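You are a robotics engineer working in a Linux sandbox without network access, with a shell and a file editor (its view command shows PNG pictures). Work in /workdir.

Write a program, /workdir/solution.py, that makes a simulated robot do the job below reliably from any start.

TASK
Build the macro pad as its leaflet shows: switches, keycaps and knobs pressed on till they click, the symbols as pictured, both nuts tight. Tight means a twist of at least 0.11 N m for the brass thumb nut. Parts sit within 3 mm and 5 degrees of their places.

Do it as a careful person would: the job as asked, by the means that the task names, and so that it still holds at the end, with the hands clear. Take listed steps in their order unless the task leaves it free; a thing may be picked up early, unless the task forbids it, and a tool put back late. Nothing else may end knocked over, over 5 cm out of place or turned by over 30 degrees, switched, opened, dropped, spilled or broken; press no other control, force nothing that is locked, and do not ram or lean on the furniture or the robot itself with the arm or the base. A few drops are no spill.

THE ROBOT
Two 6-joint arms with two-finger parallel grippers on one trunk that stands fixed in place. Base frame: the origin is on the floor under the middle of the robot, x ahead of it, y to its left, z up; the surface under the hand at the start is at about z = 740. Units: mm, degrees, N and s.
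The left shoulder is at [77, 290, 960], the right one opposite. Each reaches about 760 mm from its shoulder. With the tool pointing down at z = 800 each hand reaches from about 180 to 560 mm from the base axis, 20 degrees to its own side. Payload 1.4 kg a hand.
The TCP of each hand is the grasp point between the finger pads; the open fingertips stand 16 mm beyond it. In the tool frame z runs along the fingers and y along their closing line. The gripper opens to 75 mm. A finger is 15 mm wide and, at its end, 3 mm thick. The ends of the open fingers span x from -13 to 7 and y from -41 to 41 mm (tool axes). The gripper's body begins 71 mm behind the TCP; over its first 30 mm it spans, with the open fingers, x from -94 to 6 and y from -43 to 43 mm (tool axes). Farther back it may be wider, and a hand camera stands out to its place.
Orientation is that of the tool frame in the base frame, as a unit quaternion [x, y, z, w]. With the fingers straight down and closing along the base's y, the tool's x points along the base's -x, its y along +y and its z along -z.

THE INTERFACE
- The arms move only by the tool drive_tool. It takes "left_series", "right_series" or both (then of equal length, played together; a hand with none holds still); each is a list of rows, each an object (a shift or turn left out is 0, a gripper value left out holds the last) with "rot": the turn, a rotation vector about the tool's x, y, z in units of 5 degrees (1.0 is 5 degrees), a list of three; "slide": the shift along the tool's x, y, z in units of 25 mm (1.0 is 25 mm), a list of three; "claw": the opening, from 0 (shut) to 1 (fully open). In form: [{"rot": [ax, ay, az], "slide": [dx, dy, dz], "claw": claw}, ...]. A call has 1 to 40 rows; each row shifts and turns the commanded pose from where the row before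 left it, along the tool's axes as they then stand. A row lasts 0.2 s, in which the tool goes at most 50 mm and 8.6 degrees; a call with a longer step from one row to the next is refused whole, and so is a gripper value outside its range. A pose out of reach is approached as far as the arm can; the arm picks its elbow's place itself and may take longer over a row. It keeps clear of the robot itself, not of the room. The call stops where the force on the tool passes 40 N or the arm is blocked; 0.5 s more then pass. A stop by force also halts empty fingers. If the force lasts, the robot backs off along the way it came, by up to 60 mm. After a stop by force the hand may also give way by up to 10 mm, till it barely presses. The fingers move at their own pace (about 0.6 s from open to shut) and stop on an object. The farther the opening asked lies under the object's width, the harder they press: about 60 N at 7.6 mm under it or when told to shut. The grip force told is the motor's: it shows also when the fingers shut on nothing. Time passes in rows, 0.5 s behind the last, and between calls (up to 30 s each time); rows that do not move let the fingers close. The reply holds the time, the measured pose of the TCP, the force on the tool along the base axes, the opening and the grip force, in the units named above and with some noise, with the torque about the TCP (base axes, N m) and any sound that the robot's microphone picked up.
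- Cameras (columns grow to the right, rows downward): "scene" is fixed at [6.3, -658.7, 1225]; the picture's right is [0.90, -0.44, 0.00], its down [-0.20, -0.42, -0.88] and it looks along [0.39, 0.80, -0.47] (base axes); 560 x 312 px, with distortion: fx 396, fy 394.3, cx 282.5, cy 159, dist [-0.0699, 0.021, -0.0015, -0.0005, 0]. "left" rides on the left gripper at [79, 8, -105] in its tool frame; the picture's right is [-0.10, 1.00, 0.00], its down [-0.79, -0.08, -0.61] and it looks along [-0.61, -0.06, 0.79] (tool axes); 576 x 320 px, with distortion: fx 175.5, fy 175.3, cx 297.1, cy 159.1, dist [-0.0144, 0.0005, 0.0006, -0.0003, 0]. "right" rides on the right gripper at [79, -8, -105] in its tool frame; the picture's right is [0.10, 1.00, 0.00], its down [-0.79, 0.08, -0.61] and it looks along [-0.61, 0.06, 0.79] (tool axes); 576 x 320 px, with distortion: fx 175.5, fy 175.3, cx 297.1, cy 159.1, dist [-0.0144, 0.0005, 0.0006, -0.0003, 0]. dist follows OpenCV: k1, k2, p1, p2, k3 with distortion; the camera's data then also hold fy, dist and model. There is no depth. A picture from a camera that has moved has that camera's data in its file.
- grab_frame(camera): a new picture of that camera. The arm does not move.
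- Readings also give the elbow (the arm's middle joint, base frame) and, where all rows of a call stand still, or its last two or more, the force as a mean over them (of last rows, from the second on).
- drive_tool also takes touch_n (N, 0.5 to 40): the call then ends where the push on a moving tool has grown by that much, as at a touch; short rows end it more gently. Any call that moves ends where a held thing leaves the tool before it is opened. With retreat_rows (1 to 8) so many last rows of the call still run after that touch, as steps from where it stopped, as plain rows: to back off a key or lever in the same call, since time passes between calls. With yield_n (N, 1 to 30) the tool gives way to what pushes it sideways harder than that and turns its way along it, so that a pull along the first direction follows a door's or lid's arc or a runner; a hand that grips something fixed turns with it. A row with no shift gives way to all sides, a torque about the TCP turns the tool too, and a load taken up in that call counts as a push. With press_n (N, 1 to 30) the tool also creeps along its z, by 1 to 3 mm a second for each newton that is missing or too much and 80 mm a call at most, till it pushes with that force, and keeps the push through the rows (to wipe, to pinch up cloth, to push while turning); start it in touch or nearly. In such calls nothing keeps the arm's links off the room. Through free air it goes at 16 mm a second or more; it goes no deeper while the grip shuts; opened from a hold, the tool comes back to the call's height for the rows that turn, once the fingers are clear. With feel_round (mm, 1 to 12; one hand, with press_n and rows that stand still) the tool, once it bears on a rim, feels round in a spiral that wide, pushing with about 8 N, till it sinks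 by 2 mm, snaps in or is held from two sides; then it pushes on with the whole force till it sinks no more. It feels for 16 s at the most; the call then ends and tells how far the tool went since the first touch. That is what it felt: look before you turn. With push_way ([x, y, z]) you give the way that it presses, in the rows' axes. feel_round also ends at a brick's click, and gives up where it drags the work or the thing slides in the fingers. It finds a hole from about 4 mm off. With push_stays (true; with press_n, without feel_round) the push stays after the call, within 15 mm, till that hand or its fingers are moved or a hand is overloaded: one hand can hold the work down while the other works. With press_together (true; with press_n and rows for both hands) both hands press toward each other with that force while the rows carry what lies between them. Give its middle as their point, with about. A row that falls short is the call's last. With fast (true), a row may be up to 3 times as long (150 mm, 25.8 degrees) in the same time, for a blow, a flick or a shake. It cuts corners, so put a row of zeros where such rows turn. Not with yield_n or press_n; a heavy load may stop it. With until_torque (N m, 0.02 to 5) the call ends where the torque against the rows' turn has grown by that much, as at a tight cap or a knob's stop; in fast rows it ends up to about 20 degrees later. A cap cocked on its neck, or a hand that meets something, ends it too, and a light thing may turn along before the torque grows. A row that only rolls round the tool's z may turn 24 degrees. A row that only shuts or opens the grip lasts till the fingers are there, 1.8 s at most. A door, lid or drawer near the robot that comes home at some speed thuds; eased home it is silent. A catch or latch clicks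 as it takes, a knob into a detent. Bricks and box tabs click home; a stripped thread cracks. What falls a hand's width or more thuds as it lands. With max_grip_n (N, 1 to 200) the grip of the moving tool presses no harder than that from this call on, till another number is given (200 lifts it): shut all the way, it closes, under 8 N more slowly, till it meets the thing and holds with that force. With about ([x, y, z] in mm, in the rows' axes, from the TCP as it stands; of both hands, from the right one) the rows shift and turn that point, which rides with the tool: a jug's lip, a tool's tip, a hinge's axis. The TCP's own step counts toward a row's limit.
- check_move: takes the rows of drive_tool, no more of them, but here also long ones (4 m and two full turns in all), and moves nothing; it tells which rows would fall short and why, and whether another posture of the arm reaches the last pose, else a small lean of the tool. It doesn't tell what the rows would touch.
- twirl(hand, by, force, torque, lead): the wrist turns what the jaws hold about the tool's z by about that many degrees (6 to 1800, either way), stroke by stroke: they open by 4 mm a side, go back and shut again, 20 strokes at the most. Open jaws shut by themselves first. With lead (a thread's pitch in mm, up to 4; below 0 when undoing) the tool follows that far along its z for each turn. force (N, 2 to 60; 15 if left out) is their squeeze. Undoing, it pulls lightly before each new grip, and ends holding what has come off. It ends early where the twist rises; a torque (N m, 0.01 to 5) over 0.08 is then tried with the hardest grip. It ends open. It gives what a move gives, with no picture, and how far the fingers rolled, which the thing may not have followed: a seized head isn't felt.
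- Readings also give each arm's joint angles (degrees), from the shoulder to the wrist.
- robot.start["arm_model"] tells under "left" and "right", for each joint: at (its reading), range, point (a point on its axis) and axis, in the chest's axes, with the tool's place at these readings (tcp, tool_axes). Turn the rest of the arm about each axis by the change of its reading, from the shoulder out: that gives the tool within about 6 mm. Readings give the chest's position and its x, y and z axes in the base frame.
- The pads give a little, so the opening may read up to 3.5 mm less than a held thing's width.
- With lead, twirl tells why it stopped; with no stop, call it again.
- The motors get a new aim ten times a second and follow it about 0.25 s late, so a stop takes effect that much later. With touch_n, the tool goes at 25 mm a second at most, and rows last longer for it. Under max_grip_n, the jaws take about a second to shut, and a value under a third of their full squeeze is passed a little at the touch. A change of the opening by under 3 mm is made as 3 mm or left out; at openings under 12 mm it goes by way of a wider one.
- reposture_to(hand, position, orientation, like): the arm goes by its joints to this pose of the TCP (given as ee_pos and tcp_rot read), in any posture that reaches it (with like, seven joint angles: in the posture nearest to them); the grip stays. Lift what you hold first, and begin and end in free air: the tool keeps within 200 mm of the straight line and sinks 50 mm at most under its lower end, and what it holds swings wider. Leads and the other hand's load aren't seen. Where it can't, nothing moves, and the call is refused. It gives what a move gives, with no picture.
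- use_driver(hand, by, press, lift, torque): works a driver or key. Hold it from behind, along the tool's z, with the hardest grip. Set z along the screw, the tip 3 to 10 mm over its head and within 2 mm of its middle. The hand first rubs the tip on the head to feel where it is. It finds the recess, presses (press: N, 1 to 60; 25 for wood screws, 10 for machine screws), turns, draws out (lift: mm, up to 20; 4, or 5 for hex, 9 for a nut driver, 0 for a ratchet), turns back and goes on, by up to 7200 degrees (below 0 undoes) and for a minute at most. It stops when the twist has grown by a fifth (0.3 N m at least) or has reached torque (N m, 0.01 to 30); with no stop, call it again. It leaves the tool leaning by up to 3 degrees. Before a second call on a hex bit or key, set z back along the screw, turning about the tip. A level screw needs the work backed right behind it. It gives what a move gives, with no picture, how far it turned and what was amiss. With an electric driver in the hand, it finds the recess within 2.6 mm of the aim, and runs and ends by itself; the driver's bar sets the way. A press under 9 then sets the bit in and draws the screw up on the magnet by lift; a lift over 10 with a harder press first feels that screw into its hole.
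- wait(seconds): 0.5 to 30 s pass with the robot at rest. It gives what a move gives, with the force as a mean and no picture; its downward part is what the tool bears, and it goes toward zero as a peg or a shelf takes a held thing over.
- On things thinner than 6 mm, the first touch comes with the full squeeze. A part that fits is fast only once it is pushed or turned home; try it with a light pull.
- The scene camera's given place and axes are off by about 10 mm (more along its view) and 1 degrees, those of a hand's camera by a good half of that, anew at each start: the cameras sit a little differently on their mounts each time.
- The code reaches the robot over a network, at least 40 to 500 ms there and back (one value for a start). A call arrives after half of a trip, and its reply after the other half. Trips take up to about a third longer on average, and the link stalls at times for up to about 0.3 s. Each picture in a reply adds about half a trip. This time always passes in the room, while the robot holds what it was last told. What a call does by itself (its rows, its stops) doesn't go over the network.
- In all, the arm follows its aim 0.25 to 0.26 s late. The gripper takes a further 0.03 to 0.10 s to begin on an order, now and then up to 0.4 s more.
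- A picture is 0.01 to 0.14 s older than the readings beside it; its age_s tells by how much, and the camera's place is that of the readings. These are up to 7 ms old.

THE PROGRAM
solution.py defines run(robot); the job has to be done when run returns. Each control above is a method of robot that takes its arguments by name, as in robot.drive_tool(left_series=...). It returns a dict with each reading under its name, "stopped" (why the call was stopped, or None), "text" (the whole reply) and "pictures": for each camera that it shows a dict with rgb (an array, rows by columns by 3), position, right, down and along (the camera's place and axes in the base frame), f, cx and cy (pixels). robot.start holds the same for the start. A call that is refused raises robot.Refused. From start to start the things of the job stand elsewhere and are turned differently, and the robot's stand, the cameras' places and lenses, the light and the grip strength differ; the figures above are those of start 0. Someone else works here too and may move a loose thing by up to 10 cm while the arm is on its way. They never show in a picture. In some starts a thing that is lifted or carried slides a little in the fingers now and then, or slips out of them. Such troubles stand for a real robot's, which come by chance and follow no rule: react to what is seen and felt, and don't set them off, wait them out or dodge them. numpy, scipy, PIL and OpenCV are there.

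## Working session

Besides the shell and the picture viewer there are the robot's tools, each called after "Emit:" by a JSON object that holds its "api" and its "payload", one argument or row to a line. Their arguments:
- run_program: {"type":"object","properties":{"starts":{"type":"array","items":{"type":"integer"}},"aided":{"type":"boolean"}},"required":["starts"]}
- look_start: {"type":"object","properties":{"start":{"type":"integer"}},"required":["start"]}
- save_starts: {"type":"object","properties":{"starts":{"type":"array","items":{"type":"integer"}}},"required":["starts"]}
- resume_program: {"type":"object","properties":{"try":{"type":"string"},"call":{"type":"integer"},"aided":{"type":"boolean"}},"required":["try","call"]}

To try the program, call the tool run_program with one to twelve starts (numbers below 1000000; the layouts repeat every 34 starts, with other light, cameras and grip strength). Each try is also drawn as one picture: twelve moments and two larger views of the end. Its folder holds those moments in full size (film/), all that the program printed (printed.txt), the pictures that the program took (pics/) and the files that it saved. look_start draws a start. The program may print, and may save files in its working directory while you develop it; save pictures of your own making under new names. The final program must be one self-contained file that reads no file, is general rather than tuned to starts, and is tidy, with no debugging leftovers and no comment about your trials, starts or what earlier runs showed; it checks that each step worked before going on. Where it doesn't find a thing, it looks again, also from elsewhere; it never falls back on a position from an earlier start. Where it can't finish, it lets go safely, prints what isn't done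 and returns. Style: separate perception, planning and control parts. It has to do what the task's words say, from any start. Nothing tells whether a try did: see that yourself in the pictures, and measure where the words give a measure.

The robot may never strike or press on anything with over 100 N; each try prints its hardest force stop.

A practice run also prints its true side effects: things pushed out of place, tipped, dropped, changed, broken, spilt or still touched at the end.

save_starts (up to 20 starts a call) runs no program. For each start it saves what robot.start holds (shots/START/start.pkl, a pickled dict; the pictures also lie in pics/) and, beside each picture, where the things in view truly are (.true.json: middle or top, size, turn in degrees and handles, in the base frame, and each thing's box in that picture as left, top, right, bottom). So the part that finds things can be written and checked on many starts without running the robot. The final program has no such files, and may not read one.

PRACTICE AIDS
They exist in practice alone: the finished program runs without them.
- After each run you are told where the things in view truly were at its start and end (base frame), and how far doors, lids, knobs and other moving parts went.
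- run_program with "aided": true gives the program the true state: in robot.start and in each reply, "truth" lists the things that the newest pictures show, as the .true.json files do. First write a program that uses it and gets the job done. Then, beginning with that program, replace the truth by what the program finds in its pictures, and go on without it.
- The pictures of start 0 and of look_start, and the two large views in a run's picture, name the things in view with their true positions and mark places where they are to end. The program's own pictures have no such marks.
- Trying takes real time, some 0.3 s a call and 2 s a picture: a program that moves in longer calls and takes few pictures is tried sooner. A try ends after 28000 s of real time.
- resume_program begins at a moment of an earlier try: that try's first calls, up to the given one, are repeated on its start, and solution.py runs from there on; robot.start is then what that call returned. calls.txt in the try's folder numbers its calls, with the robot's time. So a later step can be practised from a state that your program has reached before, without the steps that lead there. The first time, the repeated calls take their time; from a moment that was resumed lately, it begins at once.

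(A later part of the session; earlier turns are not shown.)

```bash
cd /workdir; cat src/c_tracking.py src/e_estimation.py
```

```text
# =============================================================================
# Perception: pictures, and the poses of the large things from their edges
# =============================================================================
class Picture:
    """A hand camera's picture, with its lens and its pose in the world."""
    blur = 0.7

    def __init__(self, data):
        self.rgb = np.asarray(data["rgb"], np.float32)
        self.height, self.width = self.rgb.shape[:2]
        self.K = np.array([[data["f"], 0, data["cx"]], [0, data.get("fy", data["f"]), data["cy"]], [0, 0, 1]])
        self.dist = np.array(data.get("dist", np.zeros(5)), float)
        axes = np.array([data["right"], data["down"], data["along"]]).T
        self.reported = pose(Rotation.from_matrix(axes).as_matrix(), data["position"])
        self.pose = self.reported
        self.hidden = np.zeros((self.height, self.width), np.uint8)

    @property
    def eye(self):
        return self.pose[:3, 3]

    def local(self, points):
        return (np.asarray(points, float) - self.eye) @ self.pose[:3, :3]

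    def project(self, points):
        return self.project_local(self.local(points))

    def project_local(self, X):
        depth = np.maximum(X[..., 2], 1.0)
        x, y = X[..., 0] / depth, X[..., 1] / depth
        k1, k2, p1, p2 = self.dist[:4]
        r = np.minimum(x * x + y * y, 6.0)
        gain = 1 + k1 * r + k2 * r * r
        near = r < 6
        u = x * gain + near * (2 * p1 * x * y + p2 * (r + 2 * x * x))
        v = y * gain + near * (p1 * (r + 2 * y * y) + 2 * p2 * x * y)
        return np.stack([self.K[0, 0] * u + self.K[0, 2], self.K[1, 1] * v + self.K[1, 2]], -1)

    def rays(self, uv):
        xy = cv2.undistortPoints(np.array(uv, float).reshape(-1, 1, 2), self.K, self.dist).reshape(-1, 2)
        return np.c_[xy, np.ones(len(xy))] @ self.pose[:3, :3].T

    def on_level(self, uv, z):
        """Where the rays through these pixels meet the level z."""
        rays = self.rays(uv)
        return self.eye + rays * ((z - self.eye[2]) / np.minimum(rays[:, 2:], -1e-3))

    def sample(self, uv, image=None):
        uv = uv.astype(np.float32)
        return cv2.remap(self.rgb if image is None else image, uv[..., 0], uv[..., 1], cv2.INTER_LINEAR,
                         borderMode=cv2.BORDER_REPLICATE)

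    def outline(self, points):
        return cv2.convexHull(self.project(points).astype(np.float32))[:, 0]

    def hide(self, points, margin=1):
        """Marks the convex hull of the points as covered."""
        outline = [np.rint(np.clip(self.outline(points), -5000, 5000) * 8).astype(np.int32)]
        cv2.fillPoly(self.hidden, outline, 1, shift=3)
        cv2.polylines(self.hidden, outline, True, 1, 2 * margin, shift=3)

    def shows(self, uv):
        """Which pixels lie in the picture and off the robot's own hand."""
        uv = np.clip(uv, -9, 9999).astype(np.float32)
        flat = uv.reshape(-1, uv.shape[-2], 2)
        blocked = cv2.remap(self.hidden, flat[..., 0], flat[..., 1], cv2.INTER_NEAREST, borderValue=1)
        return blocked.reshape(uv.shape[:-1]) == 0


OUTLINE, CREASE, LINE = range(3)
WARM = np.array([1.0, 0.0, -1.0])
BRIGHT = np.array([1.0, 1.0, 1.0]) / 3
BLUISH = np.array([0.0, -0.5, 1.5])


def edge(a, b, face, other, contrast, kind=OUTLINE, spacing=4.0):
    """Samples along an edge between two faces, one to a row. `contrast` weighs the colours so that
    the step from outside to inside comes to about 1 or more, as a share of the brightness."""
    a, b = np.array(a, float), np.array(b, float)
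    count = max(2, round(np.linalg.norm(b - a) / spacing))
    points = a + np.outer((np.arange(count) + 0.5) / count, b - a)
    return np.c_[points, np.tile(np.r_[unit(b - a), face, other, contrast, kind], (count, 1))]


def rim(middle, half, z, face, contrast, kind=OUTLINE, hole=False, spacing=4.0, trim=0.0):
    """The four edges round a level rectangle, or round a rectangular hole."""
    rows = []
    for side in np.array([[1, 0, 0], [0, 1, 0], [-1, 0, 0], [0, -1, 0]], float):
        along = np.cross(UP, side)
        size = np.r_[half, 0]
        centre, reach = np.r_[middle, z] + side * size, along * (size - trim)
        rows.append(edge(centre - reach, centre + reach, face, -side if hole else side, contrast, kind, spacing))
    return np.vstack(rows)


def round_hole(y, radius, z, contrast):
    angles = np.linspace(0, 2 * np.pi, int(radius * 3) + 3, endpoint=False)
    out = np.c_[np.cos(angles), np.sin(angles), 0 * angles]
    same = np.ones((len(out), 1))
    return np.c_[out * radius + (0, y, z), np.cross(UP, out), same * UP, -out, same * contrast, same * CREASE]


def board_edges():
    rows = [rim((0, 0), MAT, 0, UP, -WARM / 0.25, CREASE, spacing=5)]
    for x in np.arange(-106, 100, 20.0):
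        rows.append(edge((x, -286, 0), (x, 274, 0), UP, (1, 0, 0), BRIGHT / 0.03, LINE, 10))
    for y in np.arange(-286, 280, 20.0):
        rows.append(edge((-106, y, 0), (94, y, 0), UP, (0, 1, 0), BRIGHT / 0.03, LINE, 10))
    for pad in PADS:
        rows += [rim(pad, (PAD_HALF, PAD_HALF), z, face, -BRIGHT / 0.4, trim=1)
                 for z, face in ((PAD_HEIGHT, UP), (0, -UP))]
    return np.vstack(rows)


def case_edges(open_sockets=range(5), bare=True):
    rows = [rim((0, 0), PLATE, -CASE_HEIGHT, -UP, -BRIGHT / 0.35, spacing=3)]
    if bare:
        rows.append(rim((0, 0), PLATE, 0, UP, -BRIGHT / 0.35, spacing=3))
        rows += [rim((0, SOCKETS_Y[i]), (SOCKET_HALF, SOCKET_HALF), 0, UP, BLUISH / 0.4, CREASE, True, 3, 1)
                 for i in open_sockets]
    return np.vstack(rows)


def frame_edges(loose=True):
    rows = [rim((0, 0), PLATE, z, face, WARM / 0.5, spacing=3, trim=4) for z, face in ((FRAME_HEIGHT, UP), (0, -UP))]
    rows.append(rim((0, WINDOW_Y), WINDOW, FRAME_HEIGHT, UP, WARM / 0.5, hole=True, spacing=3, trim=1))
    if loose:
        rows += [round_hole(y, 3.0, FRAME_HEIGHT, WARM / 0.6) for y in STUDS_Y]
        rows += [round_hole(y, 6.2, FRAME_HEIGHT, WARM / 0.6) for y in SHAFTS_Y]
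    return np.vstack(rows)


def finger_edges(opening):
    rows, dark, front = [], -BRIGHT / 0.5, (1, 0, 0)
    for side in (-1, 1):
        outer = [(FINGER_FRONT, side * (opening / 2 + thick), z) for z, _, thick in FINGER]
        inner = [(FINGER_FRONT, side * opening / 2, z) for z, _, _ in FINGER]
        back = [(x, side * opening / 2, z) for z, x, _ in FINGER]
        inward = (0, -side, 0)
        rows += [edge(outer[0], outer[1], front, unit((0, side, 0.17)), dark, spacing=2),
                 edge(outer[1], outer[2], front, unit((0, side, 0.4)), dark, spacing=2)[:10],
                 edge(inner[0], inner[1], front, inward, dark, spacing=2),
                 edge(inner[0], back[0], inward, UP, dark, spacing=2)[1:],
                 edge(back[0], back[1], inward, (-0.8, 0, 0.6), dark, spacing=2)]
    return np.vstack(rows)


def corners(low, high):
    return np.array(np.meshgrid(*zip(low, high))).reshape(3, -1).T.astype(float)


def hand_hulls(opening):
    """The fingers and the palm as convex sets of points in the tool frame."""
    hulls = [corners(*PALM), corners((-52, -opening / 2 - 26, -80), (8, opening / 2 + 26, -58))]
    for side in (-1, 1):
        rings = [corners((x, side * opening / 2, z), (FINGER_FRONT, side * (opening / 2 + thick), z))
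                 for z, x, thick in FINGER]
        hulls += [np.vstack(pair) for pair in zip(rings, rings[1:])]
    return hulls


def box(T, low, high):
    """A box as its middle's pose and its half sizes."""
    low, high = np.array(low, float), np.array(high, float)
    return T @ pose(p=(low + high) / 2), (high - low) / 2


def frame_boxes():
    """The wooden frame as four boxes round its window."""
    (x, y), (a, b) = PLATE, WINDOW
    spans = [(-x, -y, -a, y), (a, -y, x, y), (-a, -y, a, WINDOW_Y - b), (-a, WINDOW_Y + b, a, y)]
    return [box(np.eye(4), (x0, y0, 0), (x1, y1, FRAME_HEIGHT)) for x0, y0, x1, y1 in spans]


def behind(eye, points, boxes):
    """Which points are hidden from the eye by one of the boxes."""
    hidden = np.zeros(len(points), bool)
    for T, half in boxes:
        start = (eye - T[:3, 3]) @ T[:3, :3]
        ray = (points - eye) @ T[:3, :3] + 1e-9
        a, b = (-half - start) / ray, (half - start) / ray
        enter, leave = np.minimum(a, b).max(1), np.maximum(a, b).min(1)
        hidden |= (enter < leave) & (leave > 0) & (enter < 1)
    return hidden


def spread(shift, turn_deg):
    """Covariance of a pose from its spread in mm and degrees (one value, or one for each axis)."""
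    return np.diag(np.r_[np.broadcast_to(shift, 3), np.radians(np.broadcast_to(turn_deg, 3))] ** 2 + 1e-12)


class Body:
    """A rigid thing that is followed by its edges; without a covariance it stands fixed."""

    def __init__(self, edges, T=np.eye(4), covariance=None, boxes=()):
        self.edges, self.pose, self.covariance, self.boxes = edges, T, covariance, boxes
        self.seen = self.found = 0

    def solids(self):
        return [(self.pose @ T, half) for T, half in self.boxes]


class EdgeFit:
    """Moves the camera and the free bodies till their edges lie on those of the picture."""
    STEP = 0.5

    def __init__(self, picture, covariance, bodies, screens=()):
        self.picture, self.bodies, self.screens = picture, bodies, list(screens)
        self.free = [picture] + [body for body in bodies if body.covariance is not None]
        self.first = [thing.pose for thing in self.free]
        self.prior = np.zeros((6 * len(self.free),) * 2)
        for i, block in enumerate([covariance] + [body.covariance for body in self.free[1:]]):
            self.prior[6 * i:6 * i + 6, 6 * i:6 * i + 6] = block
        self.root = np.linalg.cholesky(self.prior)
        self.x = np.zeros(len(self.prior))
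        self.covariance = self.prior

    def _set(self, x):
        self.x = x
        for thing, first, step in zip(self.free, self.first, (self.root @ x).reshape(-1, 6)):
            thing.pose = nudged(first, step)

    def _look(self, reach, lines):
        """For every visible sample: how the picture answers along its normal, and its Jacobian."""
        picture = self.picture
        owner = np.concatenate([np.full(len(body.edges), i) for i, body in enumerate(self.bodies)])
        rows = np.vstack([np.c_[apply(body.pose, body.edges[:, :3]),
                                (body.edges[:, 3:12].reshape(-1, 3) @ body.pose[:3, :3].T).reshape(-1, 9),
                                body.edges[:, 12:]] for body in self.bodies])
        X, kind = rows[:, :3], rows[:, 15]
        view = unit(picture.eye - X)
        front, other = (view * rows[:, 6:9]).sum(1), (view * rows[:, 9:12]).sum(1)
        local = picture.local(X)
        keep = np.where(kind == OUTLINE, front * other < 0, front > 0.15) & (local[:, 2] > 20)
        keep &= (kind != LINE) | (lines & (front * picture.K[0, 0] > 0.45 * local[:, 2]))
        keep[keep] = picture.shows(picture.project_local(local[keep])[None])[0] if keep.any() else []
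        outward = np.where(kind[:, None] == OUTLINE, rows[:, 6:9] + rows[:, 9:12], rows[:, 9:12])
        boxes = self.screens + [solid for body in self.bodies for solid in body.solids()]
        keep[keep] = ~behind(picture.eye, X[keep] + 0.8 * outward[keep] + 0.2 * view[keep], boxes)
        rows, X, kind, local, owner, outward = (a[keep] for a in (rows, X, kind, local, owner, outward))
        if not len(rows):
            return None

        uv = picture.project_local(local)
        tangent = unit(picture.project(X + 0.5 * rows[:, 3:6]) - uv)
        normal = tangent[:, ::-1] * (1, -1)
        normal *= np.sign(((picture.project(X + outward) - uv) * normal).sum(1))[:, None]
        offsets = np.arange(-reach - 2, reach + 2.1, self.STEP)
        path = uv[:, None] + normal[:, None] * offsets[:, None]
        width = np.where(kind == LINE, 2.5, 1.0)[:, None, None] * tangent[:, None]
        colours = sum(picture.sample(path + k * width) for k in (-1, -0.5, 0, 0.5, 1)) / 5
        value = np.einsum("ijk,ik->ij", colours, rows[:, 12:15])
        light = colours.mean(2)
        light = (light[:, :-8] + light[:, 8:]) / 2 + 10
        step = value[:, 2:-6] - value[:, 6:-2]
        ridge = value[:, 4:-4] - (value[:, :-8] + value[:, 8:]) / 2
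        answer = np.where(kind[:, None] == LINE, ridge, step)
        clear = picture.shows(path)
        answer *= clear[:, :-8] & clear[:, 8:]

        pull = np.c_[normal, -(normal * local[:, :2]).sum(1) / local[:, 2]] * picture.K[0, 0] / local[:, 2:]
        pull = pull @ picture.pose[:3, :3].T
        J = np.zeros((len(X), len(self.x)))
        J[:, :6] = -np.c_[pull, np.cross(X - picture.eye, pull)]
        for i, body in enumerate(self.free[1:], 1):
            own = owner == self.bodies.index(body)
            J[own, 6 * i:6 * i + 6] = np.c_[pull, np.cross(X - body.pose[:3, 3], pull)][own]
        return offsets[4:-4], answer, answer / light, J @ self.root, kind, owner

    def search(self, reach):
        """Finds the best match within the priors, from far off, by ever narrower random trials."""
        seen = self._look(reach, False)
        if seen is None:
            return
        offsets, _, strength, J, _, _ = seen
        strength, J = strength[::2], J[::2]
        score = np.clip(strength - 0.2, 0, 0.8).astype(np.float32)
        random = np.random.default_rng(0)
        mean, root = self.x, 1.3 * np.eye(len(self.x))
        for blur in reach / self.STEP * 0.3 * 0.72 ** np.arange(7):
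            width = 2 * int(blur) + 1
            soft = cv2.blur(cv2.dilate(score, np.ones((1, width))), (width, 1), borderType=cv2.BORDER_CONSTANT)
            trials = mean + random.standard_normal((500, len(mean))) @ root.T
            index = np.rint(((trials - self.x) @ J.T - offsets[0]) / self.STEP).astype(int)
            total = soft[np.arange(len(J)), np.clip(index, 0, len(offsets) - 1)].sum(1) - 0.5 * (trials ** 2).sum(1)
            best = trials[np.argsort(-total)[:40]]
            mean = best.mean(0)
            root = np.linalg.cholesky(0.75 * np.cov(best.T) + 0.25 * root @ root.T)
        self._set(mean)

    def refine(self, reach, lines=False):
        """Robust least squares on the nearest edges."""
        seen = self._look(reach, lines)
        if seen is None:
            return
        offsets, answer, strength, J, kind, owner = seen
        peak = (answer[:, 1:-1] >= answer[:, :-2]) & (answer[:, 1:-1] > answer[:, 2:])
        peak &= (answer[:, :-2] > 0) & (answer[:, 2:] > 0) & (strength[:, 1:-1] > 0.35)
        merit = peak * np.minimum(strength[:, 1:-1], 1.5) * np.exp(-0.5 * (offsets[1:-1] / (0.7 * reach)) ** 2)
        at, each = merit.argmax(1) + 1, np.arange(len(J))
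        left, top, right = (answer[each, at + k] for k in (-1, 0, 1))
        miss = offsets[at] + self.STEP * 0.5 * (left - right) / np.minimum(left - 2 * top + right, -1e-6)
        trust = peak.any(1) * np.minimum(strength[each, at], 1) / np.where(kind == LINE, 0.9, 0.7) ** 2
        step = np.zeros(len(self.x))
        for scale in np.geomspace(max(reach / 2, 0.4), max(reach / 6, 0.4), 5):
            weight = trust / (1 + ((miss - J @ step) / scale) ** 2) ** 2
            normal = (J.T * weight) @ J + np.eye(len(step))
            step = np.linalg.solve(normal, (J.T * weight) @ miss - self.x)
        self.covariance = self.root @ np.linalg.solve(normal, self.root.T)
        good = (trust > 0) & (np.abs(miss - J @ step) < 0.8)
        for i, body in enumerate(self.bodies):
            own = (owner == i) & (kind != LINE)
            body.seen, body.found = own.sum(), (own & good).sum()
        self._set(self.x + step)

    def run(self, reach):
        while reach > 5:
            self.search(reach)
            reach /= 2.5
        for reach, lines in ((4, False), (2.5, False), (2, True), (1.5, True)):
            self.refine(reach, lines)
        return self

    def block(self, thing):
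        i = 6 * self.free.index(thing)
        return self.covariance[i:i + 6, i:i + 6]

    def share_found(self):
        return sum(body.found for body in self.bodies) / (sum(body.seen for body in self.bodies) + 10)


# =============================================================================
# Perception: where a hand truly is
# =============================================================================
class HandModel:
    """Maps joint readings to the true pose of the camera and the tool in the world. A Kalman filter
    learns the errors of the stand, the wrist and the joints from the pictures."""
    STAND, WRIST, OFFSET, GAIN, LEAD, LOCAL = (slice(i, i + 6) for i in range(0, 36, 6))
    MIDDLE = np.radians([15, 40, 80, 60, 90, 0])
    LOCAL_SPREAD = np.radians([0.15, 0.15, 0.2, 0.25, 0.2, 0.3])

    def __init__(self, kinematics, picture):
        self.kinematics = kinematics
        self.given_mount = inverse(kinematics.tool) @ picture.reported
        self.mount, self.mount_covariance = self.given_mount, spread((5, 5, 6), 0.5)
        self.stand = np.eye(4)
        self.x = np.zeros(36)
        self.x[self.LEAD] = (-0.4, 0, 0, 0, 0, 0)
        self.P = np.diag(np.r_[np.diag(spread((8, 8, 3), 0.4)), np.diag(spread(5, 2)),
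                               np.radians([1, 1, 1.5, 2, 2, 2]) ** 2, np.full(6, 0.015 ** 2),
                               np.full(6, 0.25 ** 2), self.LOCAL_SPREAD ** 2])

    def _base(self):
        return nudged(self.stand, self.x[self.STAND])

    def _camera_on_wrist(self):
        return nudged(np.eye(4), self.x[self.WRIST]) @ self.given_mount

    def _shift(self, lead):
        return self.x[self.OFFSET] + self.x[self.LOCAL] + self.x[self.LEAD] * np.clip(lead, -0.012, 0.012)

    def _true_joints(self, q, lead):
        return q + self._shift(lead) + self.x[self.GAIN] * (q - self.MIDDLE)

    def camera(self, q, lead):
        return self._base() @ self.kinematics.forward(self._true_joints(q, lead)) @ self._camera_on_wrist()

    def tool(self, q, lead=0.0):
        return self.camera(q, lead) @ inverse(self.mount)

    def joints(self, T, lead=0.0):
        """The readings at which the tool has the pose T, or each pose of a stack."""
        q = self.kinematics.solve(inverse(self._base()) @ T @ self.mount @ inverse(self._camera_on_wrist()))
        return self.MIDDLE + (q - self._shift(lead) - self.MIDDLE) / (1 + self.x[self.GAIN])

    def jacobian(self, q, lead, point):
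        """How a point that rides with the hand moves, in the world, with each joint."""
        base = self._base()
        T, J = self.kinematics.jacobian(self._true_joints(q, lead))
        R = np.kron(np.eye(2), base[:3, :3])
        return carry(point - apply(base, T[:3, 3])) @ R @ J

    def predict(self, q, lead):
        """The camera's pose, its covariance and its derivative by the filter's state."""
        camera, base = self.camera(q, lead), self._base()
        eye = camera[:3, 3]
        wrist = base @ self.kinematics.forward(self._true_joints(q, lead))
        J = self.jacobian(q, lead, eye)
        H = np.hstack([carry(eye - base[:3, 3]), carry(eye - wrist[:3, 3]) @ np.kron(np.eye(2), wrist[:3, :3]),
                       J, J * (q - self.MIDDLE), J * np.clip(lead, -0.012, 0.012), J])
        return camera, H @ self.P @ H.T, H

    def moved(self, step):
        """What was learned of the last posture fades with the way that the joints go."""
        keep = np.ones(36)
        keep[self.LOCAL] = np.exp(-0.02 - np.linalg.norm(step) / 1.5 - np.abs(step))
        self.x = self.x * keep
        self.P = self.P * np.outer(keep, keep)
        self.P[self.LOCAL, self.LOCAL] += np.diag((1 - keep[self.LOCAL] ** 2) * self.LOCAL_SPREAD ** 2)

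    def doubt_stand(self, shift, turn_deg):
        """The board, and with it the world frame, may have moved."""
        H = carry(self._base()[:3, 3])
        self.P[self.STAND, self.STAND] += H @ spread((shift, shift, 0), (0, 0, turn_deg)) @ H.T

    def learn(self, H, step, before, after):
        """Takes in a fit that moved the camera by `step` and narrowed its covariance."""
        information = np.linalg.inv(after) - np.linalg.inv(before)
        gain = self.P @ H.T @ np.linalg.inv(np.eye(6) + information @ (H @ self.P @ H.T + spread(0.1, 0.03)))
        self.x = self.x + gain @ np.linalg.solve(after, step)
        self.P = self.P - gain @ information @ H @ self.P
        self.P = (self.P + self.P.T) / 2

    def fit_mount(self, picture, opening):
        """Refines the camera's place on the hand from the outline of the empty fingers."""
        picture.pose = self.mount
        wide = self.mount_covariance[2, 2] > 4
        fit = EdgeFit(picture, self.mount_covariance, [Body(finger_edges(opening))]).run(14 if wide else 4)
        if fit.share_found() > 0.55:
            self.mount, self.mount_covariance = picture.pose, fit.block(picture) + spread(0.03, 0.001)
        return fit.share_found() > 0.55
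```

```bash
cd /workdir; cat src/d_parts.py src/g_planning.py
```

```text
# =============================================================================
# Perception: the small parts, by drawing them and comparing with the pictures
# =============================================================================
def mat_colour(picture):
    """The mat's colour in this picture, by which all other colours are measured."""
    spots = np.array([(x, y, 0) for x in (-105, -100, -12, 8, 98, 106) for y in range(-280, 281, 10)], float)
    uv = picture.project(spots[picture.local(spots)[:, 2] > 30])
    uv = uv[picture.shows(uv[None])[0]] if len(uv) else uv
    return np.median(picture.sample(uv[None])[0] if len(uv) > 10 else picture.rgb.mean(2), 0).mean() * np.ones(3) \
        if len(uv) <= 10 else np.median(picture.sample(uv[None])[0], 0)


def smoothing(count, sigma):
    weights = np.exp(-0.5 * ((np.arange(count)[:, None] - np.arange(count)) / sigma) ** 2)
    return (weights / weights.sum(1, keepdims=True)).astype(np.float32)


class Patch:
    """The piece of a picture round a part. Each face of the part may take a colour of its own, near that of
    its material; slow changes of brightness, such as shadows, count little."""
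    FINE, NOISE, FIRM, KEEP = 3, 0.07, 0.001, 0.15

    def __init__(self, picture, middle, radius=17.0):
        self.picture, self.middle = picture, np.array(middle, float)
        ball = picture.project(middle + radius * np.vstack([np.eye(3), -np.eye(3), unit(corners([-1] * 3, [1] * 3))]))
        self.low = np.floor(ball.min(0))
        self.size = tuple(np.clip(np.ceil(ball.max(0)) - self.low + 1, 8, 80).astype(int)[::-1])
        height, width = self.size
        self.uv = self.low + np.stack(np.meshgrid(np.arange(width), np.arange(height)), -1)
        self.valid = picture.shows(self.uv).astype(np.float32)
        self.pixel = (np.arange(height * self.FINE)[:, None] // self.FINE * width
                      + np.arange(width * self.FINE) // self.FINE).ravel()
        self.blur, self.wide = ([smoothing(n, sigma) for n in self.size] for sigma in (picture.blur, 2.0))
        self.norm = (1 - self.KEEP) / (self.wide[0] @ self.valid @ self.wide[1].T + 1e-6)
        self.light = mat_colour(picture).astype(np.float32)
        self.seen = self._detail(self._cut(np.zeros((1, 2)))[0])

    def _cut(self, shifts):
        """The patch at each of these shifts: shifts by colours by rows by columns."""
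        uv = (self.uv + shifts[:, None, None]).reshape(-1, self.size[1], 2)
        return np.moveaxis((self.picture.sample(uv) / self.light).reshape(len(shifts), *self.size, 3), -1, 1)

    def _detail(self, layers):
        layers = layers * self.valid
        layers = layers - self.wide[0] @ layers @ self.wide[1].T * self.norm * self.valid
        return layers.reshape(*layers.shape[:-2], -1)

    def _labels(self, kind, T):
        eye = (self.picture.eye - T[:3, 3]) @ T[:3, :3]
        faces = np.flatnonzero(((eye - kind.middles) * kind.normals).sum(1) > 0)
        uv = (self.picture.project(apply(T, kind.points)) - self.low + 0.5) * self.FINE - 0.5
        uv = np.rint(np.clip(uv, -999, 999) * 16).astype(np.int32)
        labels = np.zeros(np.multiply(self.size, self.FINE), np.uint8)
        for i in faces[np.argsort(-np.abs(kind.middles[faces, 2] - eye[2]))]:
            cv2.fillConvexPoly(labels, uv[kind.spans[i]], kind.labels[i], shift=4)
        return labels

    def _layers(self, kind, T):
        """The labels in view, the detail that each adds to the picture and how firm its colour is."""
        labels = self._labels(kind, T).ravel()
        used = np.flatnonzero(np.bincount(labels))
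        index = np.zeros(used[-1] + 1, int)
        index[used] = np.arange(len(used))
        cover = np.bincount(index[labels] * self.valid.size + self.pixel, minlength=len(used) * self.valid.size)
        cover = cover.astype(np.float32).reshape(-1, *self.size) / self.FINE ** 2
        firm = kind.firmness[used] * (self.FIRM * ((cover * self.valid).sum((1, 2)) + 2))[:, None, None]
        return used, self._detail(self.blur[0] @ cover @ self.blur[1].T), firm

    @staticmethod
    def _normal(weighted, layers, firm):
        normal = np.einsum("ij,kl->ikjl", weighted @ layers.T, np.eye(3))
        each = np.arange(len(layers))
        normal[each, :, each, :] += firm
        return normal.reshape(3 * len(layers), -1)

    def scanner(self, places):
        """A function that tells, for a part at each of these places, how much of the detail it explains."""
        stack = self._detail(self._cut(self.picture.project(places) - self.picture.project(self.middle)))
        energy = (stack ** 2).sum((1, 2)).mean()
        plain = (stack @ self._detail(self.valid)) ** 2 / (self._detail(self.valid) ** 2).sum()

        def scan(kind, R):
            used, layers, firm = self._layers(kind, pose(R, self.middle + kind.depth(R) * UP - 8 * UP))
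            pull = np.einsum("ikl,il->ik", firm, kind.colours[used])
            match = (stack.reshape(-1, layers.shape[1]) @ layers.T).reshape(len(places), 3, -1)
            match = (match.transpose(0, 2, 1) + pull).reshape(len(places), -1)
            explained = (match.T * np.linalg.solve(self._normal(layers, layers, firm), match.T)).sum(0)
            return (explained - (pull * kind.colours[used]).sum() - plain.sum(1)) / np.sqrt(energy)

        return scan

    def explain(self, kind, T):
        """The best colours for the part in this pose; returns what that gains over no part at all."""
        used, layers, firm = self._layers(kind, T)
        pull, weight = np.einsum("ikl,il->ik", firm, kind.colours[used]), np.ones(self.valid.size, np.float32)
        for _ in range(2):
            weighted = layers * weight
            colours = np.linalg.solve(self._normal(weighted, layers, firm), (weighted @ self.seen.T + pull).ravel())
            colours = colours.reshape(-1, 3)
            rest = self.seen - colours.T.astype(np.float32) @ layers
            weight = 1 / (1 + (rest ** 2).sum(0) / self.NOISE ** 2)
        odd = colours - kind.colours[used]
        palette = kind.colours.astype(np.float32)
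        palette[used] = colours
        cost = np.einsum("ik,ikl,il", odd, firm, odd) / self.NOISE ** 2 - np.log(weight).sum()
        return self.plain() - cost, (palette, layers, rest, weight)

    def plain(self):
        flat = self._detail(self.valid)
        rest = self.seen - np.outer(self.seen @ flat / (flat @ flat + 1e-6), flat)
        return np.log1p((rest ** 2).sum(0) / self.NOISE ** 2).sum()

    def draw(self, kind, T, palette):
        image = cv2.resize(palette.take(self._labels(kind, T), 0), self.size[::-1], interpolation=cv2.INTER_AREA)
        return self.blur[0] @ np.moveaxis(image, -1, 0) @ self.blur[1].T

    def slope(self, kind, pairs, state):
        """Normal equations for steps from the first toward the second pose of each pair."""
        palette, layers, rest, weight = state
        J = self._detail(np.array([self.draw(kind, b, palette) - self.draw(kind, a, palette) for a, b in pairs])) / 2
        weighted = layers * weight
        J = J - J @ weighted.T @ np.linalg.inv(weighted @ layers.T + 3 * np.eye(len(layers), dtype=np.float32)) @ layers
        pull = (J * weight).reshape(len(J), -1) / self.NOISE ** 2
        return pull @ J.reshape(len(J), -1).T, pull @ rest.ravel()


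def fit_part(patches, kind, T, moves, limits, rounds=5):
    """Refines a part's pose by the nudges `moves`, each about as often as its limit says at the most.
    Returns what the part explains of the patches, and the pose."""
    def judge(x):
        found = [patch.explain(kind, nudged(T, x @ moves)) for patch in patches]
        return sum(gain for gain, _ in found) - ((x / limits) ** 2).sum(), x, [state for _, state in found]

    gain, x, states = judge(np.zeros(len(moves)))
    for _ in range(rounds):
        pairs = [(nudged(T, x @ moves - move), nudged(T, x @ moves + move)) for move in moves]
        normal, pull = np.diag(0.2 + 1.0 / limits ** 2), -x / limits ** 2
        for patch, state in zip(patches, states):
            more = patch.slope(kind, pairs, state)
            normal, pull = normal + more[0], pull + more[1]
        step = np.linalg.solve(normal, pull)
        trials = (judge(x + stride * step) for stride in (2.5, 1))
        better = next((trial for trial in trials if trial[0] > gain), None)
        if better is None:
            break
        gain, x, states = better
    return gain, nudged(T, x @ moves)


def freedoms(kind, T, tipping=True, slack=(4.0, 4.0, 1.0), slack_deg=8.0):
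    """The nudges (0.4 mm or 2.5 degrees) that a part standing or lying about may take, and their limits."""
    axes = list(T[:3, :2].T) * bool(tipping) + [T[:3, 2]] * bool(kind.period)
    moves = [np.r_[0.4 * axis, 0, 0, 0] for axis in np.eye(3)] + [np.r_[0, 0, 0, np.radians(2.5) * a] for a in axes]
    return np.array(moves), np.r_[np.divide(slack, 0.4), [slack_deg / 2.5] * len(axes)]


def resting(kind, R, xy):
    return pose(R, np.r_[xy[:2], ground(xy) + kind.depth(R)])


def scan_kinds(pictures, kinds, xy, reach=6.0):
    """For every kind and attitude the best place round xy: (score, kind, pose), the best first."""
    steps = np.arange(-reach, reach + 0.1, 1.5)
    places = np.array([(xy[0] + x, xy[1] + y, 8) for x in steps for y in steps if np.hypot(x, y) < reach + 1])
    places[:, 2] += ground(places)
    middle = np.r_[xy[:2], ground(xy) + 8]
    scanners = [Patch(picture, middle).scanner(places) for picture in pictures]
    found = []
    for kind in kinds:
        for R in kind.attitudes():
            scores = sum(scan(kind, R) for scan in scanners)
            found.append((scores.max(), kind, resting(kind, R, places[scores.argmax()])))
    return sorted(found, key=lambda entry: -entry[0])


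def same_way(kind, A, B):
    """Whether two poses of a part differ too little to be told apart by a rough search."""
    turned = wrap(yaw_of(inverse(A) @ B), kind.period) if kind.period and tilt_of(A) < 1 else 0
    return A[:3, 2] @ B[:3, 2] > 0.85 and abs(turned) < 40


def recognise(pictures, kinds, xy, reach=6.0, tries=5):
    """What lies round xy, and how: (gain, kind, pose), the best first."""
    rough = []
    for entry in scan_kinds(pictures, kinds, xy, reach):
        _, kind, T = entry
        new = not any(kind is other and same_way(kind, T, U) for _, other, U in rough)
        first_upright = tilt_of(T) < 1 and kind is entry[1] and not any(tilt_of(U) < 1 for _, _, U in rough)
        if new and (len(rough) < tries or first_upright):
            rough.append(entry)
    patches = [Patch(picture, rough[0][2][:3, 3], 19) for picture in pictures]
    found = []
    for _, kind, T in rough:
        gain, T = fit_part(patches, kind, T, *freedoms(kind, T, tilt_of(T) % 180 > 1))
        found.append((gain, kind, T))
    return sorted(found, key=lambda entry: -entry[0])


# =============================================================================
# Planning: how to take a part, and where to put it down on the way
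# =============================================================================
YAWS = np.arange(-180, 180, 15.0)
LEANS = np.array([-35, -25, -12, 0, 10, 20, 30, 38, 45.0])
DOWN = np.array([[tool_down(yaw, lean) for lean in LEANS] for yaw in YAWS])
HOVER = 22.0
REGRASP_COST = 9.0
OUTER = np.vstack([corners(*block_) for block_ in (PALM, CAMERA, WRIST, ((-4, -41, 0), (7, 41, 16)))] + [(0, 0, -270)])


def hand_points(opening):
    """Points on the hand's surface, close together near the fingertips, and the room that each needs."""
    points = []
    for z in (16, 13, 10, 7, 3, -1, -6, -12, -22, -35, -50):
        back, thick = (np.interp(-z, -FINGER[:, 0], FINGER[:, i]) for i in (1, 2))
        across = np.linspace(back, FINGER_FRONT, 5 if z > 0 else 6)
        points += [(x, side * (opening / 2 + t), z) for x in across for side in (-1, 1) for t in (0, thick)]
    points += [(x, y, -64) for x in np.linspace(-94, 8, 6) for y in np.linspace(-47, 47, 5)]
    points += [p for block_ in (PALM, CAMERA, WRIST) for p in corners(*block_)]
    points = np.array(points)
    return points, np.clip(0.06 * (np.linalg.norm(points - (0, 0, FINGER_TIP), axis=1) - 20), 0, 7)


def outer_points(tools):
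    """The corners of the hand in one pose or in each of a stack."""
    return OUTER @ np.swapaxes(tools[..., :3, :3], -1, -2) + tools[..., None, :3, 3]


class Leaflet:
    """The leaflet behind the board, a sheet that leans back from its foot."""
    LEAN, HALF_WIDTH, HEIGHT = 26.0, 225.0, 300.0

    def __init__(self):
        self.stand((200, 0), 0)

    def stand(self, foot, yaw):
        self.pose = pose(rot_z(yaw) @ rot_y(self.LEAN), (*foot, TABLE_Z))
        self.normal = -self.pose[:3, 0]
        self.solid = (*box(self.pose, (0, -self.HALF_WIDTH, -60), (150, self.HALF_WIDTH, self.HEIGHT)), 0)

    def room(self, tools):
        return distance(outer_points(tools), self.solid).min(-1)


class Part:
    """A small part, and the seat that it has been put on, if any."""

    def __init__(self, kind, T):
        self.kind, self.pose, self.seat = kind, T, None

    def solid(self):
        half = self.kind.width / 2
        return self.pose, np.array([half, half, self.kind.height / 2]), 1.5 if self.kind.period else half


class Seat:
    """A place on the case. The part's underside is at the height `mouth` as it enters; it slips in by `slip`
    and is at `home` once it has been pressed or screwed down."""
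    yaw = -90.0

    def __init__(self, case, kind, y, mouth, slip, home):
        self.case, self.kind, self.y, self.mouth, self.slip, self.home = case, kind, y, mouth, slip, home

    def at(self, height):
        return self.case.pose @ pose(rot_z(self.yaw), (0, self.y, height + self.kind.height / 2))

    def awkwardness(self, leans):
        """A nut is turned by the wrist, so the hand has to stand upright."""
        return np.where((self.kind is NUT) & (leans != 0), np.inf, np.where(leans > 0, leans / 14, -leans / 9))


def distance(points, solid):
    """How far points lie outside a box whose upright edges are rounded."""
    T, half, radius = solid
    out = np.abs((points - T[:3, 3]) @ T[:3, :3]) - half
    for a, b, rounding in ((0, 1, radius), (0, 2, 0)):
        u, v = out[..., a] + rounding, out[..., b] + rounding
        out[..., a] = np.hypot(np.maximum(u, 0), np.maximum(v, 0)) + np.minimum(np.maximum(u, v), 0) - rounding
    return out[..., 0]


def clearance(tools, opening, solids):
    """The room between the hand and the table or these solids, for each of a stack of tool poses."""
    local, room = hand_points(opening)
    points = local @ tools[:, :3, :3].transpose(0, 2, 1) + tools[:, None, :3, 3]
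    least = (points[..., 2] - TABLE_Z - room).min(1)
    for solid in solids:
        T, half, _ = solid
        near = np.linalg.norm(points[..., :2] - T[:2, 3], axis=-1) < np.linalg.norm(half) + 15
        near &= points[..., 2] < T[2, 3] + np.abs(T[2, :3]) @ half + 15
        gaps = np.full(near.shape, 15.0)
        gaps[near] = distance(points[near], solid)
        least = np.minimum(least, (gaps - room).min(1))
    return least


def room_cost(room):
    return np.where(room > -0.5, np.maximum(2.5 - room, 0) ** 2, np.inf)


def reach_cost(arm, tools, hover=HOVER):
    above = tools.copy()
    above[..., 2, 3] += hover
    margin = np.minimum(arm.margin(tools), arm.margin(above) + 3)
    return np.where(margin > 1, (np.maximum(14 - margin, 0) / 5) ** 2, np.inf) + arm.crowding(tools)


def tool_poses(R, middles, offset):
    """Tool poses of orientations R that have a part's middle at this offset; stacks are broadcast."""
    places = middles - (R @ np.asarray(offset, float)[..., None])[..., 0]
    T = np.zeros(places.shape[:-1] + (4, 4))
    T[..., :3, :3], T[..., :3, 3], T[..., 3, 3] = R, places, 1
    return T


def pad_point(lean):
    """Where a part's middle should lie between the finger pads: near the lowest corner of a leaning hand."""
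    return np.stack(np.broadcast_arrays(1.5 + 2.5 * np.clip(np.divide(lean, 20), -1.4, 1), 0.0, 13.0), -1)


def square_yaws(kind, R):
    """The yaws of the tool at which the fingers close squarely on the part's sides."""
    if not kind.period and abs(R[2, 2]) > 0.97:
        return YAWS
    normals = R.T[:2] if kind.period else [unit(np.cross(UP, R[:, 2]))]
    return np.array([wrap(np.degrees(np.arctan2(-n[0], n[1])) + half) for n in normals if abs(n[2]) < 0.5
                     for half in (0, 180)])


def squared(kind, R):
    """The part's orientation in the tool frame once the fingers have pressed its sides flat."""
    normal = max(R.T[:2], key=lambda n: abs(n[1])) if kind.period else unit(np.eye(3)[1] - R[1, 2] * R[:, 2])
    return exp_rot(np.cross(normal * np.sign(normal[1]), (0, 1, 0))) @ R


class Grip:
    """One way to take a part: the arm, the tool's pose and the part's pose in the tool frame."""

    def __init__(self, arm, part, tool, yaw, lean, opening, square, cost):
        self.arm, self.tool, self.yaw, self.lean = arm, tool, yaw, lean
        self.opening, self.square, self.cost = opening, square, cost
        self.hold = inverse(tool) @ part.pose
        if square:
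            self.hold[:3, :3] = squared(part.kind, self.hold[:3, :3])


class Planner:
    """Chooses the next pick of a part, and either its seat or a free spot on the mat to take it to."""
    SHIFTS = [((0, 0, 0), 0.0), ((0, 0, 1.4), 0.7), ((-2.5, 0, 0.5), 2.0), ((2.5, 0, 0.5), 2.0)]
    GAPS = [(5.0, 0.0), (3.0, 1.5), (1.8, 4.0)]

    def __init__(self, arms, solids, part, seat):
        self.arms, self.solids, self.part, self.kind, self.seat = arms, solids, part, part.kind, seat
        self.grips = sorted(self._grips(), key=lambda grip: grip.cost)
        self.entries = [self._entry_costs(arm) for arm in arms]

    def _grips(self):
        R, middle = self.part.pose[:3, :3], self.part.pose[:3, 3]
        true_yaws = square_yaws(self.kind, R)
        others = [yaw for yaw in YAWS if np.abs(wrap(true_yaws - yaw)).min(initial=90) > 10]
        if abs(R[2, 2]) < 0.97:
            others += list(wrap(true_yaws + 90))
        for i, yaw in enumerate(np.r_[true_yaws, others]):
            square = i < len(true_yaws)
            skew = abs(wrap(true_yaws - yaw, 90)).min(initial=20)
            leans = LEANS if square else LEANS[2:]
            width = np.ptp(self.kind.points @ (R.T @ tool_down(yaw)[:, 1]))
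            axes = np.array([tool_down(yaw, lean) for lean in leans])
            offsets = pad_point(leans * (R[2, 2] > 0.97 or not square))[:, None] + [shift for shift, _ in self.SHIFTS]
            tools = tool_poses(axes[:, None], middle, offsets)
            flat = tools.reshape(-1, 4, 4)
            reach = [reach_cost(arm, tools) for arm in self.arms]
            if not np.isfinite(reach).any():
                continue
            shut = clearance(flat, width, self.solids)
            costs = np.array([room_cost(np.minimum(clearance(flat, width + 2 * gap, self.solids), shut)) + extra
                              for gap, extra in self.GAPS]).reshape(len(self.GAPS), *tools.shape[:2])
            costs += np.array([extra for _, extra in self.SHIFTS]) + skew / 6
            for arm, arm_cost in zip(self.arms, reach):
                for j, lean in enumerate(leans):
                    total = costs[:, j] + arm_cost[j]
                    gap, shift = np.unravel_index(total.argmin(), total.shape)
                    if np.isfinite(total.min()):
                        yield Grip(arm, self.part, tools[j, shift], yaw, lean, width + 2 * self.GAPS[gap][0], square,
                                   total.min())

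    def _entry_costs(self, arm):
        """The cost of fitting the part, for each yaw (from the case's) and lean of the tool."""
        entry = self.seat.at(self.seat.mouth)
        tools = tool_poses(self.seat.case.pose[:3, :3] @ DOWN, entry[:3, 3], pad_point(LEANS))
        cost = reach_cost(arm, tools, 12) + self.seat.awkwardness(LEANS)
        possible = np.isfinite(cost)
        tools[..., 2, 3] -= self.seat.slip
        room = clearance(tools[possible], self.kind.width + 2, self.solids)
        cost[possible] += np.where(room > -2.5, np.maximum(2 - room, 0), np.inf)
        return cost

    def _fits(self, spin):
        """The yaws, as indices, at which a tool that is turned by `spin` from the part can fit it."""
        if not self.kind.period:
            return np.arange(len(YAWS))
        return np.flatnonzero(np.abs(wrap(YAWS - spin - self.seat.yaw, self.kind.period)) < 7.6)

    def _entry(self, arm, R, yaw, lean):
        """The least cost, and the yaw for it, of fitting an upright part of orientation R from this grip."""
        fits = self._fits(yaw - yaw_of(R))
        costs = self.entries[self.arms.index(arm)][fits, np.searchsorted(LEANS, lean)]
        return costs.min(), YAWS[fits[costs.argmin()]]

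    def direct(self):
        """The best way straight to the seat: (cost, grip, yaw of the tool there)."""
        ways = [(np.inf, None, None)]
        for grip in self.grips if tilt_of(self.part.pose) < 10 else []:
            if grip.square:
                cost, yaw = self._entry(grip.arm, self.part.pose, grip.yaw, grip.lean)
                ways.append((grip.cost + cost, grip, yaw))
        return min(ways, key=lambda way: way[0])

    def _landing(self, R):
        """The tilt in which a part let go in this orientation comes to rest, and the risk that it does not."""
        tilt = tilt_of(R)
        rest = min(self.kind.rests, key=lambda rest: abs(rest - tilt) - 6 * (rest == 0))
        return rest, (abs(rest - tilt) / 11) ** 2 if abs(rest - tilt) < 33 else np.inf

    def _next_grips(self, R):
        """For a part at rest in orientation R: (arm's index, yaw, lean's index, cost of what is then left)."""
        tilt = tilt_of(R)
        for yaw in square_yaws(self.kind, R):
            for j, lean in enumerate(LEANS):
                for i, arm in enumerate(self.arms):
                    if tilt < 1:
                        left = self._entry(arm, R, yaw, lean)[0]
                    else:
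                        turned = [tool_down(0, end) @ tool_down(yaw, lean).T @ R for end in LEANS[[0, -1]]]
                        left = min(REGRASP_COST * (1.5 + 1.5 * np.ceil(rest / 110)) + risk if rest < tilt - 20 else np.inf
                                   for rest, risk in map(self._landing, turned))
                    if np.isfinite(left):
                        yield i, yaw, j, left

    def _spots(self):
        spots = np.array([(x, y, 8) for x in np.arange(-96, 97, 24.0) for y in np.arange(-275, 276, 25.0)])
        room = np.min([distance(spots, solid) for solid in self.solids[1:]], axis=0)
        return spots[room > 21], 0.1 * np.maximum(45 - room[room > 21], 0)

    def staged(self):
        """The best way to a spot on the mat that brings the part nearer to its seat: (cost, grip, tool's pose there)."""
        spots, cramped = self._spots()
        tools = tool_poses(DOWN, spots[:, None, None], pad_point(0))
        reach = np.array([reach_cost(arm, tools) for arm in self.arms])
        prospects, ways = {}, []
        for grip in self.grips:
            for j, lean in enumerate(LEANS):
                R = tool_down(0, lean) @ grip.hold[:3, :3]
                rest, risk = self._landing(R)
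                if lean != grip.lean and not (grip.square and tilt_of(self.part.pose) >= 10) or not np.isfinite(risk):
                    continue
                R = turn(unit(np.cross(UP, R[:, 2])), np.radians(rest - tilt_of(R))) @ R if tilt_of(R) % 180 > 0.1 else R
                key = rest, tuple(np.rint(wrap(square_yaws(self.kind, R)[:1]) / 15)), round(yaw_of(R) / 15) * bool(
                    self.kind.period), tuple(np.rint(R[:, 2]))
                if key not in prospects:
                    prospects[key] = np.full(reach.shape[1:3], np.inf)
                    for i, yaw, k, left in self._next_grips(R):
                        costs = np.roll(reach[i, :, :, k], -round(yaw / 15), axis=1) + left
                        prospects[key] = np.minimum(prospects[key], costs)
                costs = reach[self.arms.index(grip.arm), :, :, j] + prospects[key]
                costs = costs + cramped[:, None] + np.linalg.norm(spots - self.part.pose[:3, 3], axis=1)[:, None] / 300
                costs += grip.cost + risk + REGRASP_COST + abs(lean) / 40
                for best in np.argsort(costs, axis=None)[:6]:
                    spot, yaw = np.unravel_index(best, costs.shape)
                    ways.append((costs[spot, yaw], grip, spots[spot], DOWN[yaw, j]))
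        best = np.inf, None, None
        for cost, grip, spot, axes in sorted(ways, key=lambda way: way[0]):
            if cost >= best[0]:
                break
            tool = resting(self.kind, axes @ grip.hold[:3, :3], spot) @ inverse(grip.hold)
            tool[2, 3] += max(0, 1.2 - apply(tool, hand_points(0)[0])[:, 2].min())
            cost += room_cost(clearance(tool[None], grip.opening, self.solids[1:]) - 1)[0]
            best = min(best, (cost, grip, tool), key=lambda way: way[0])
        return best
```

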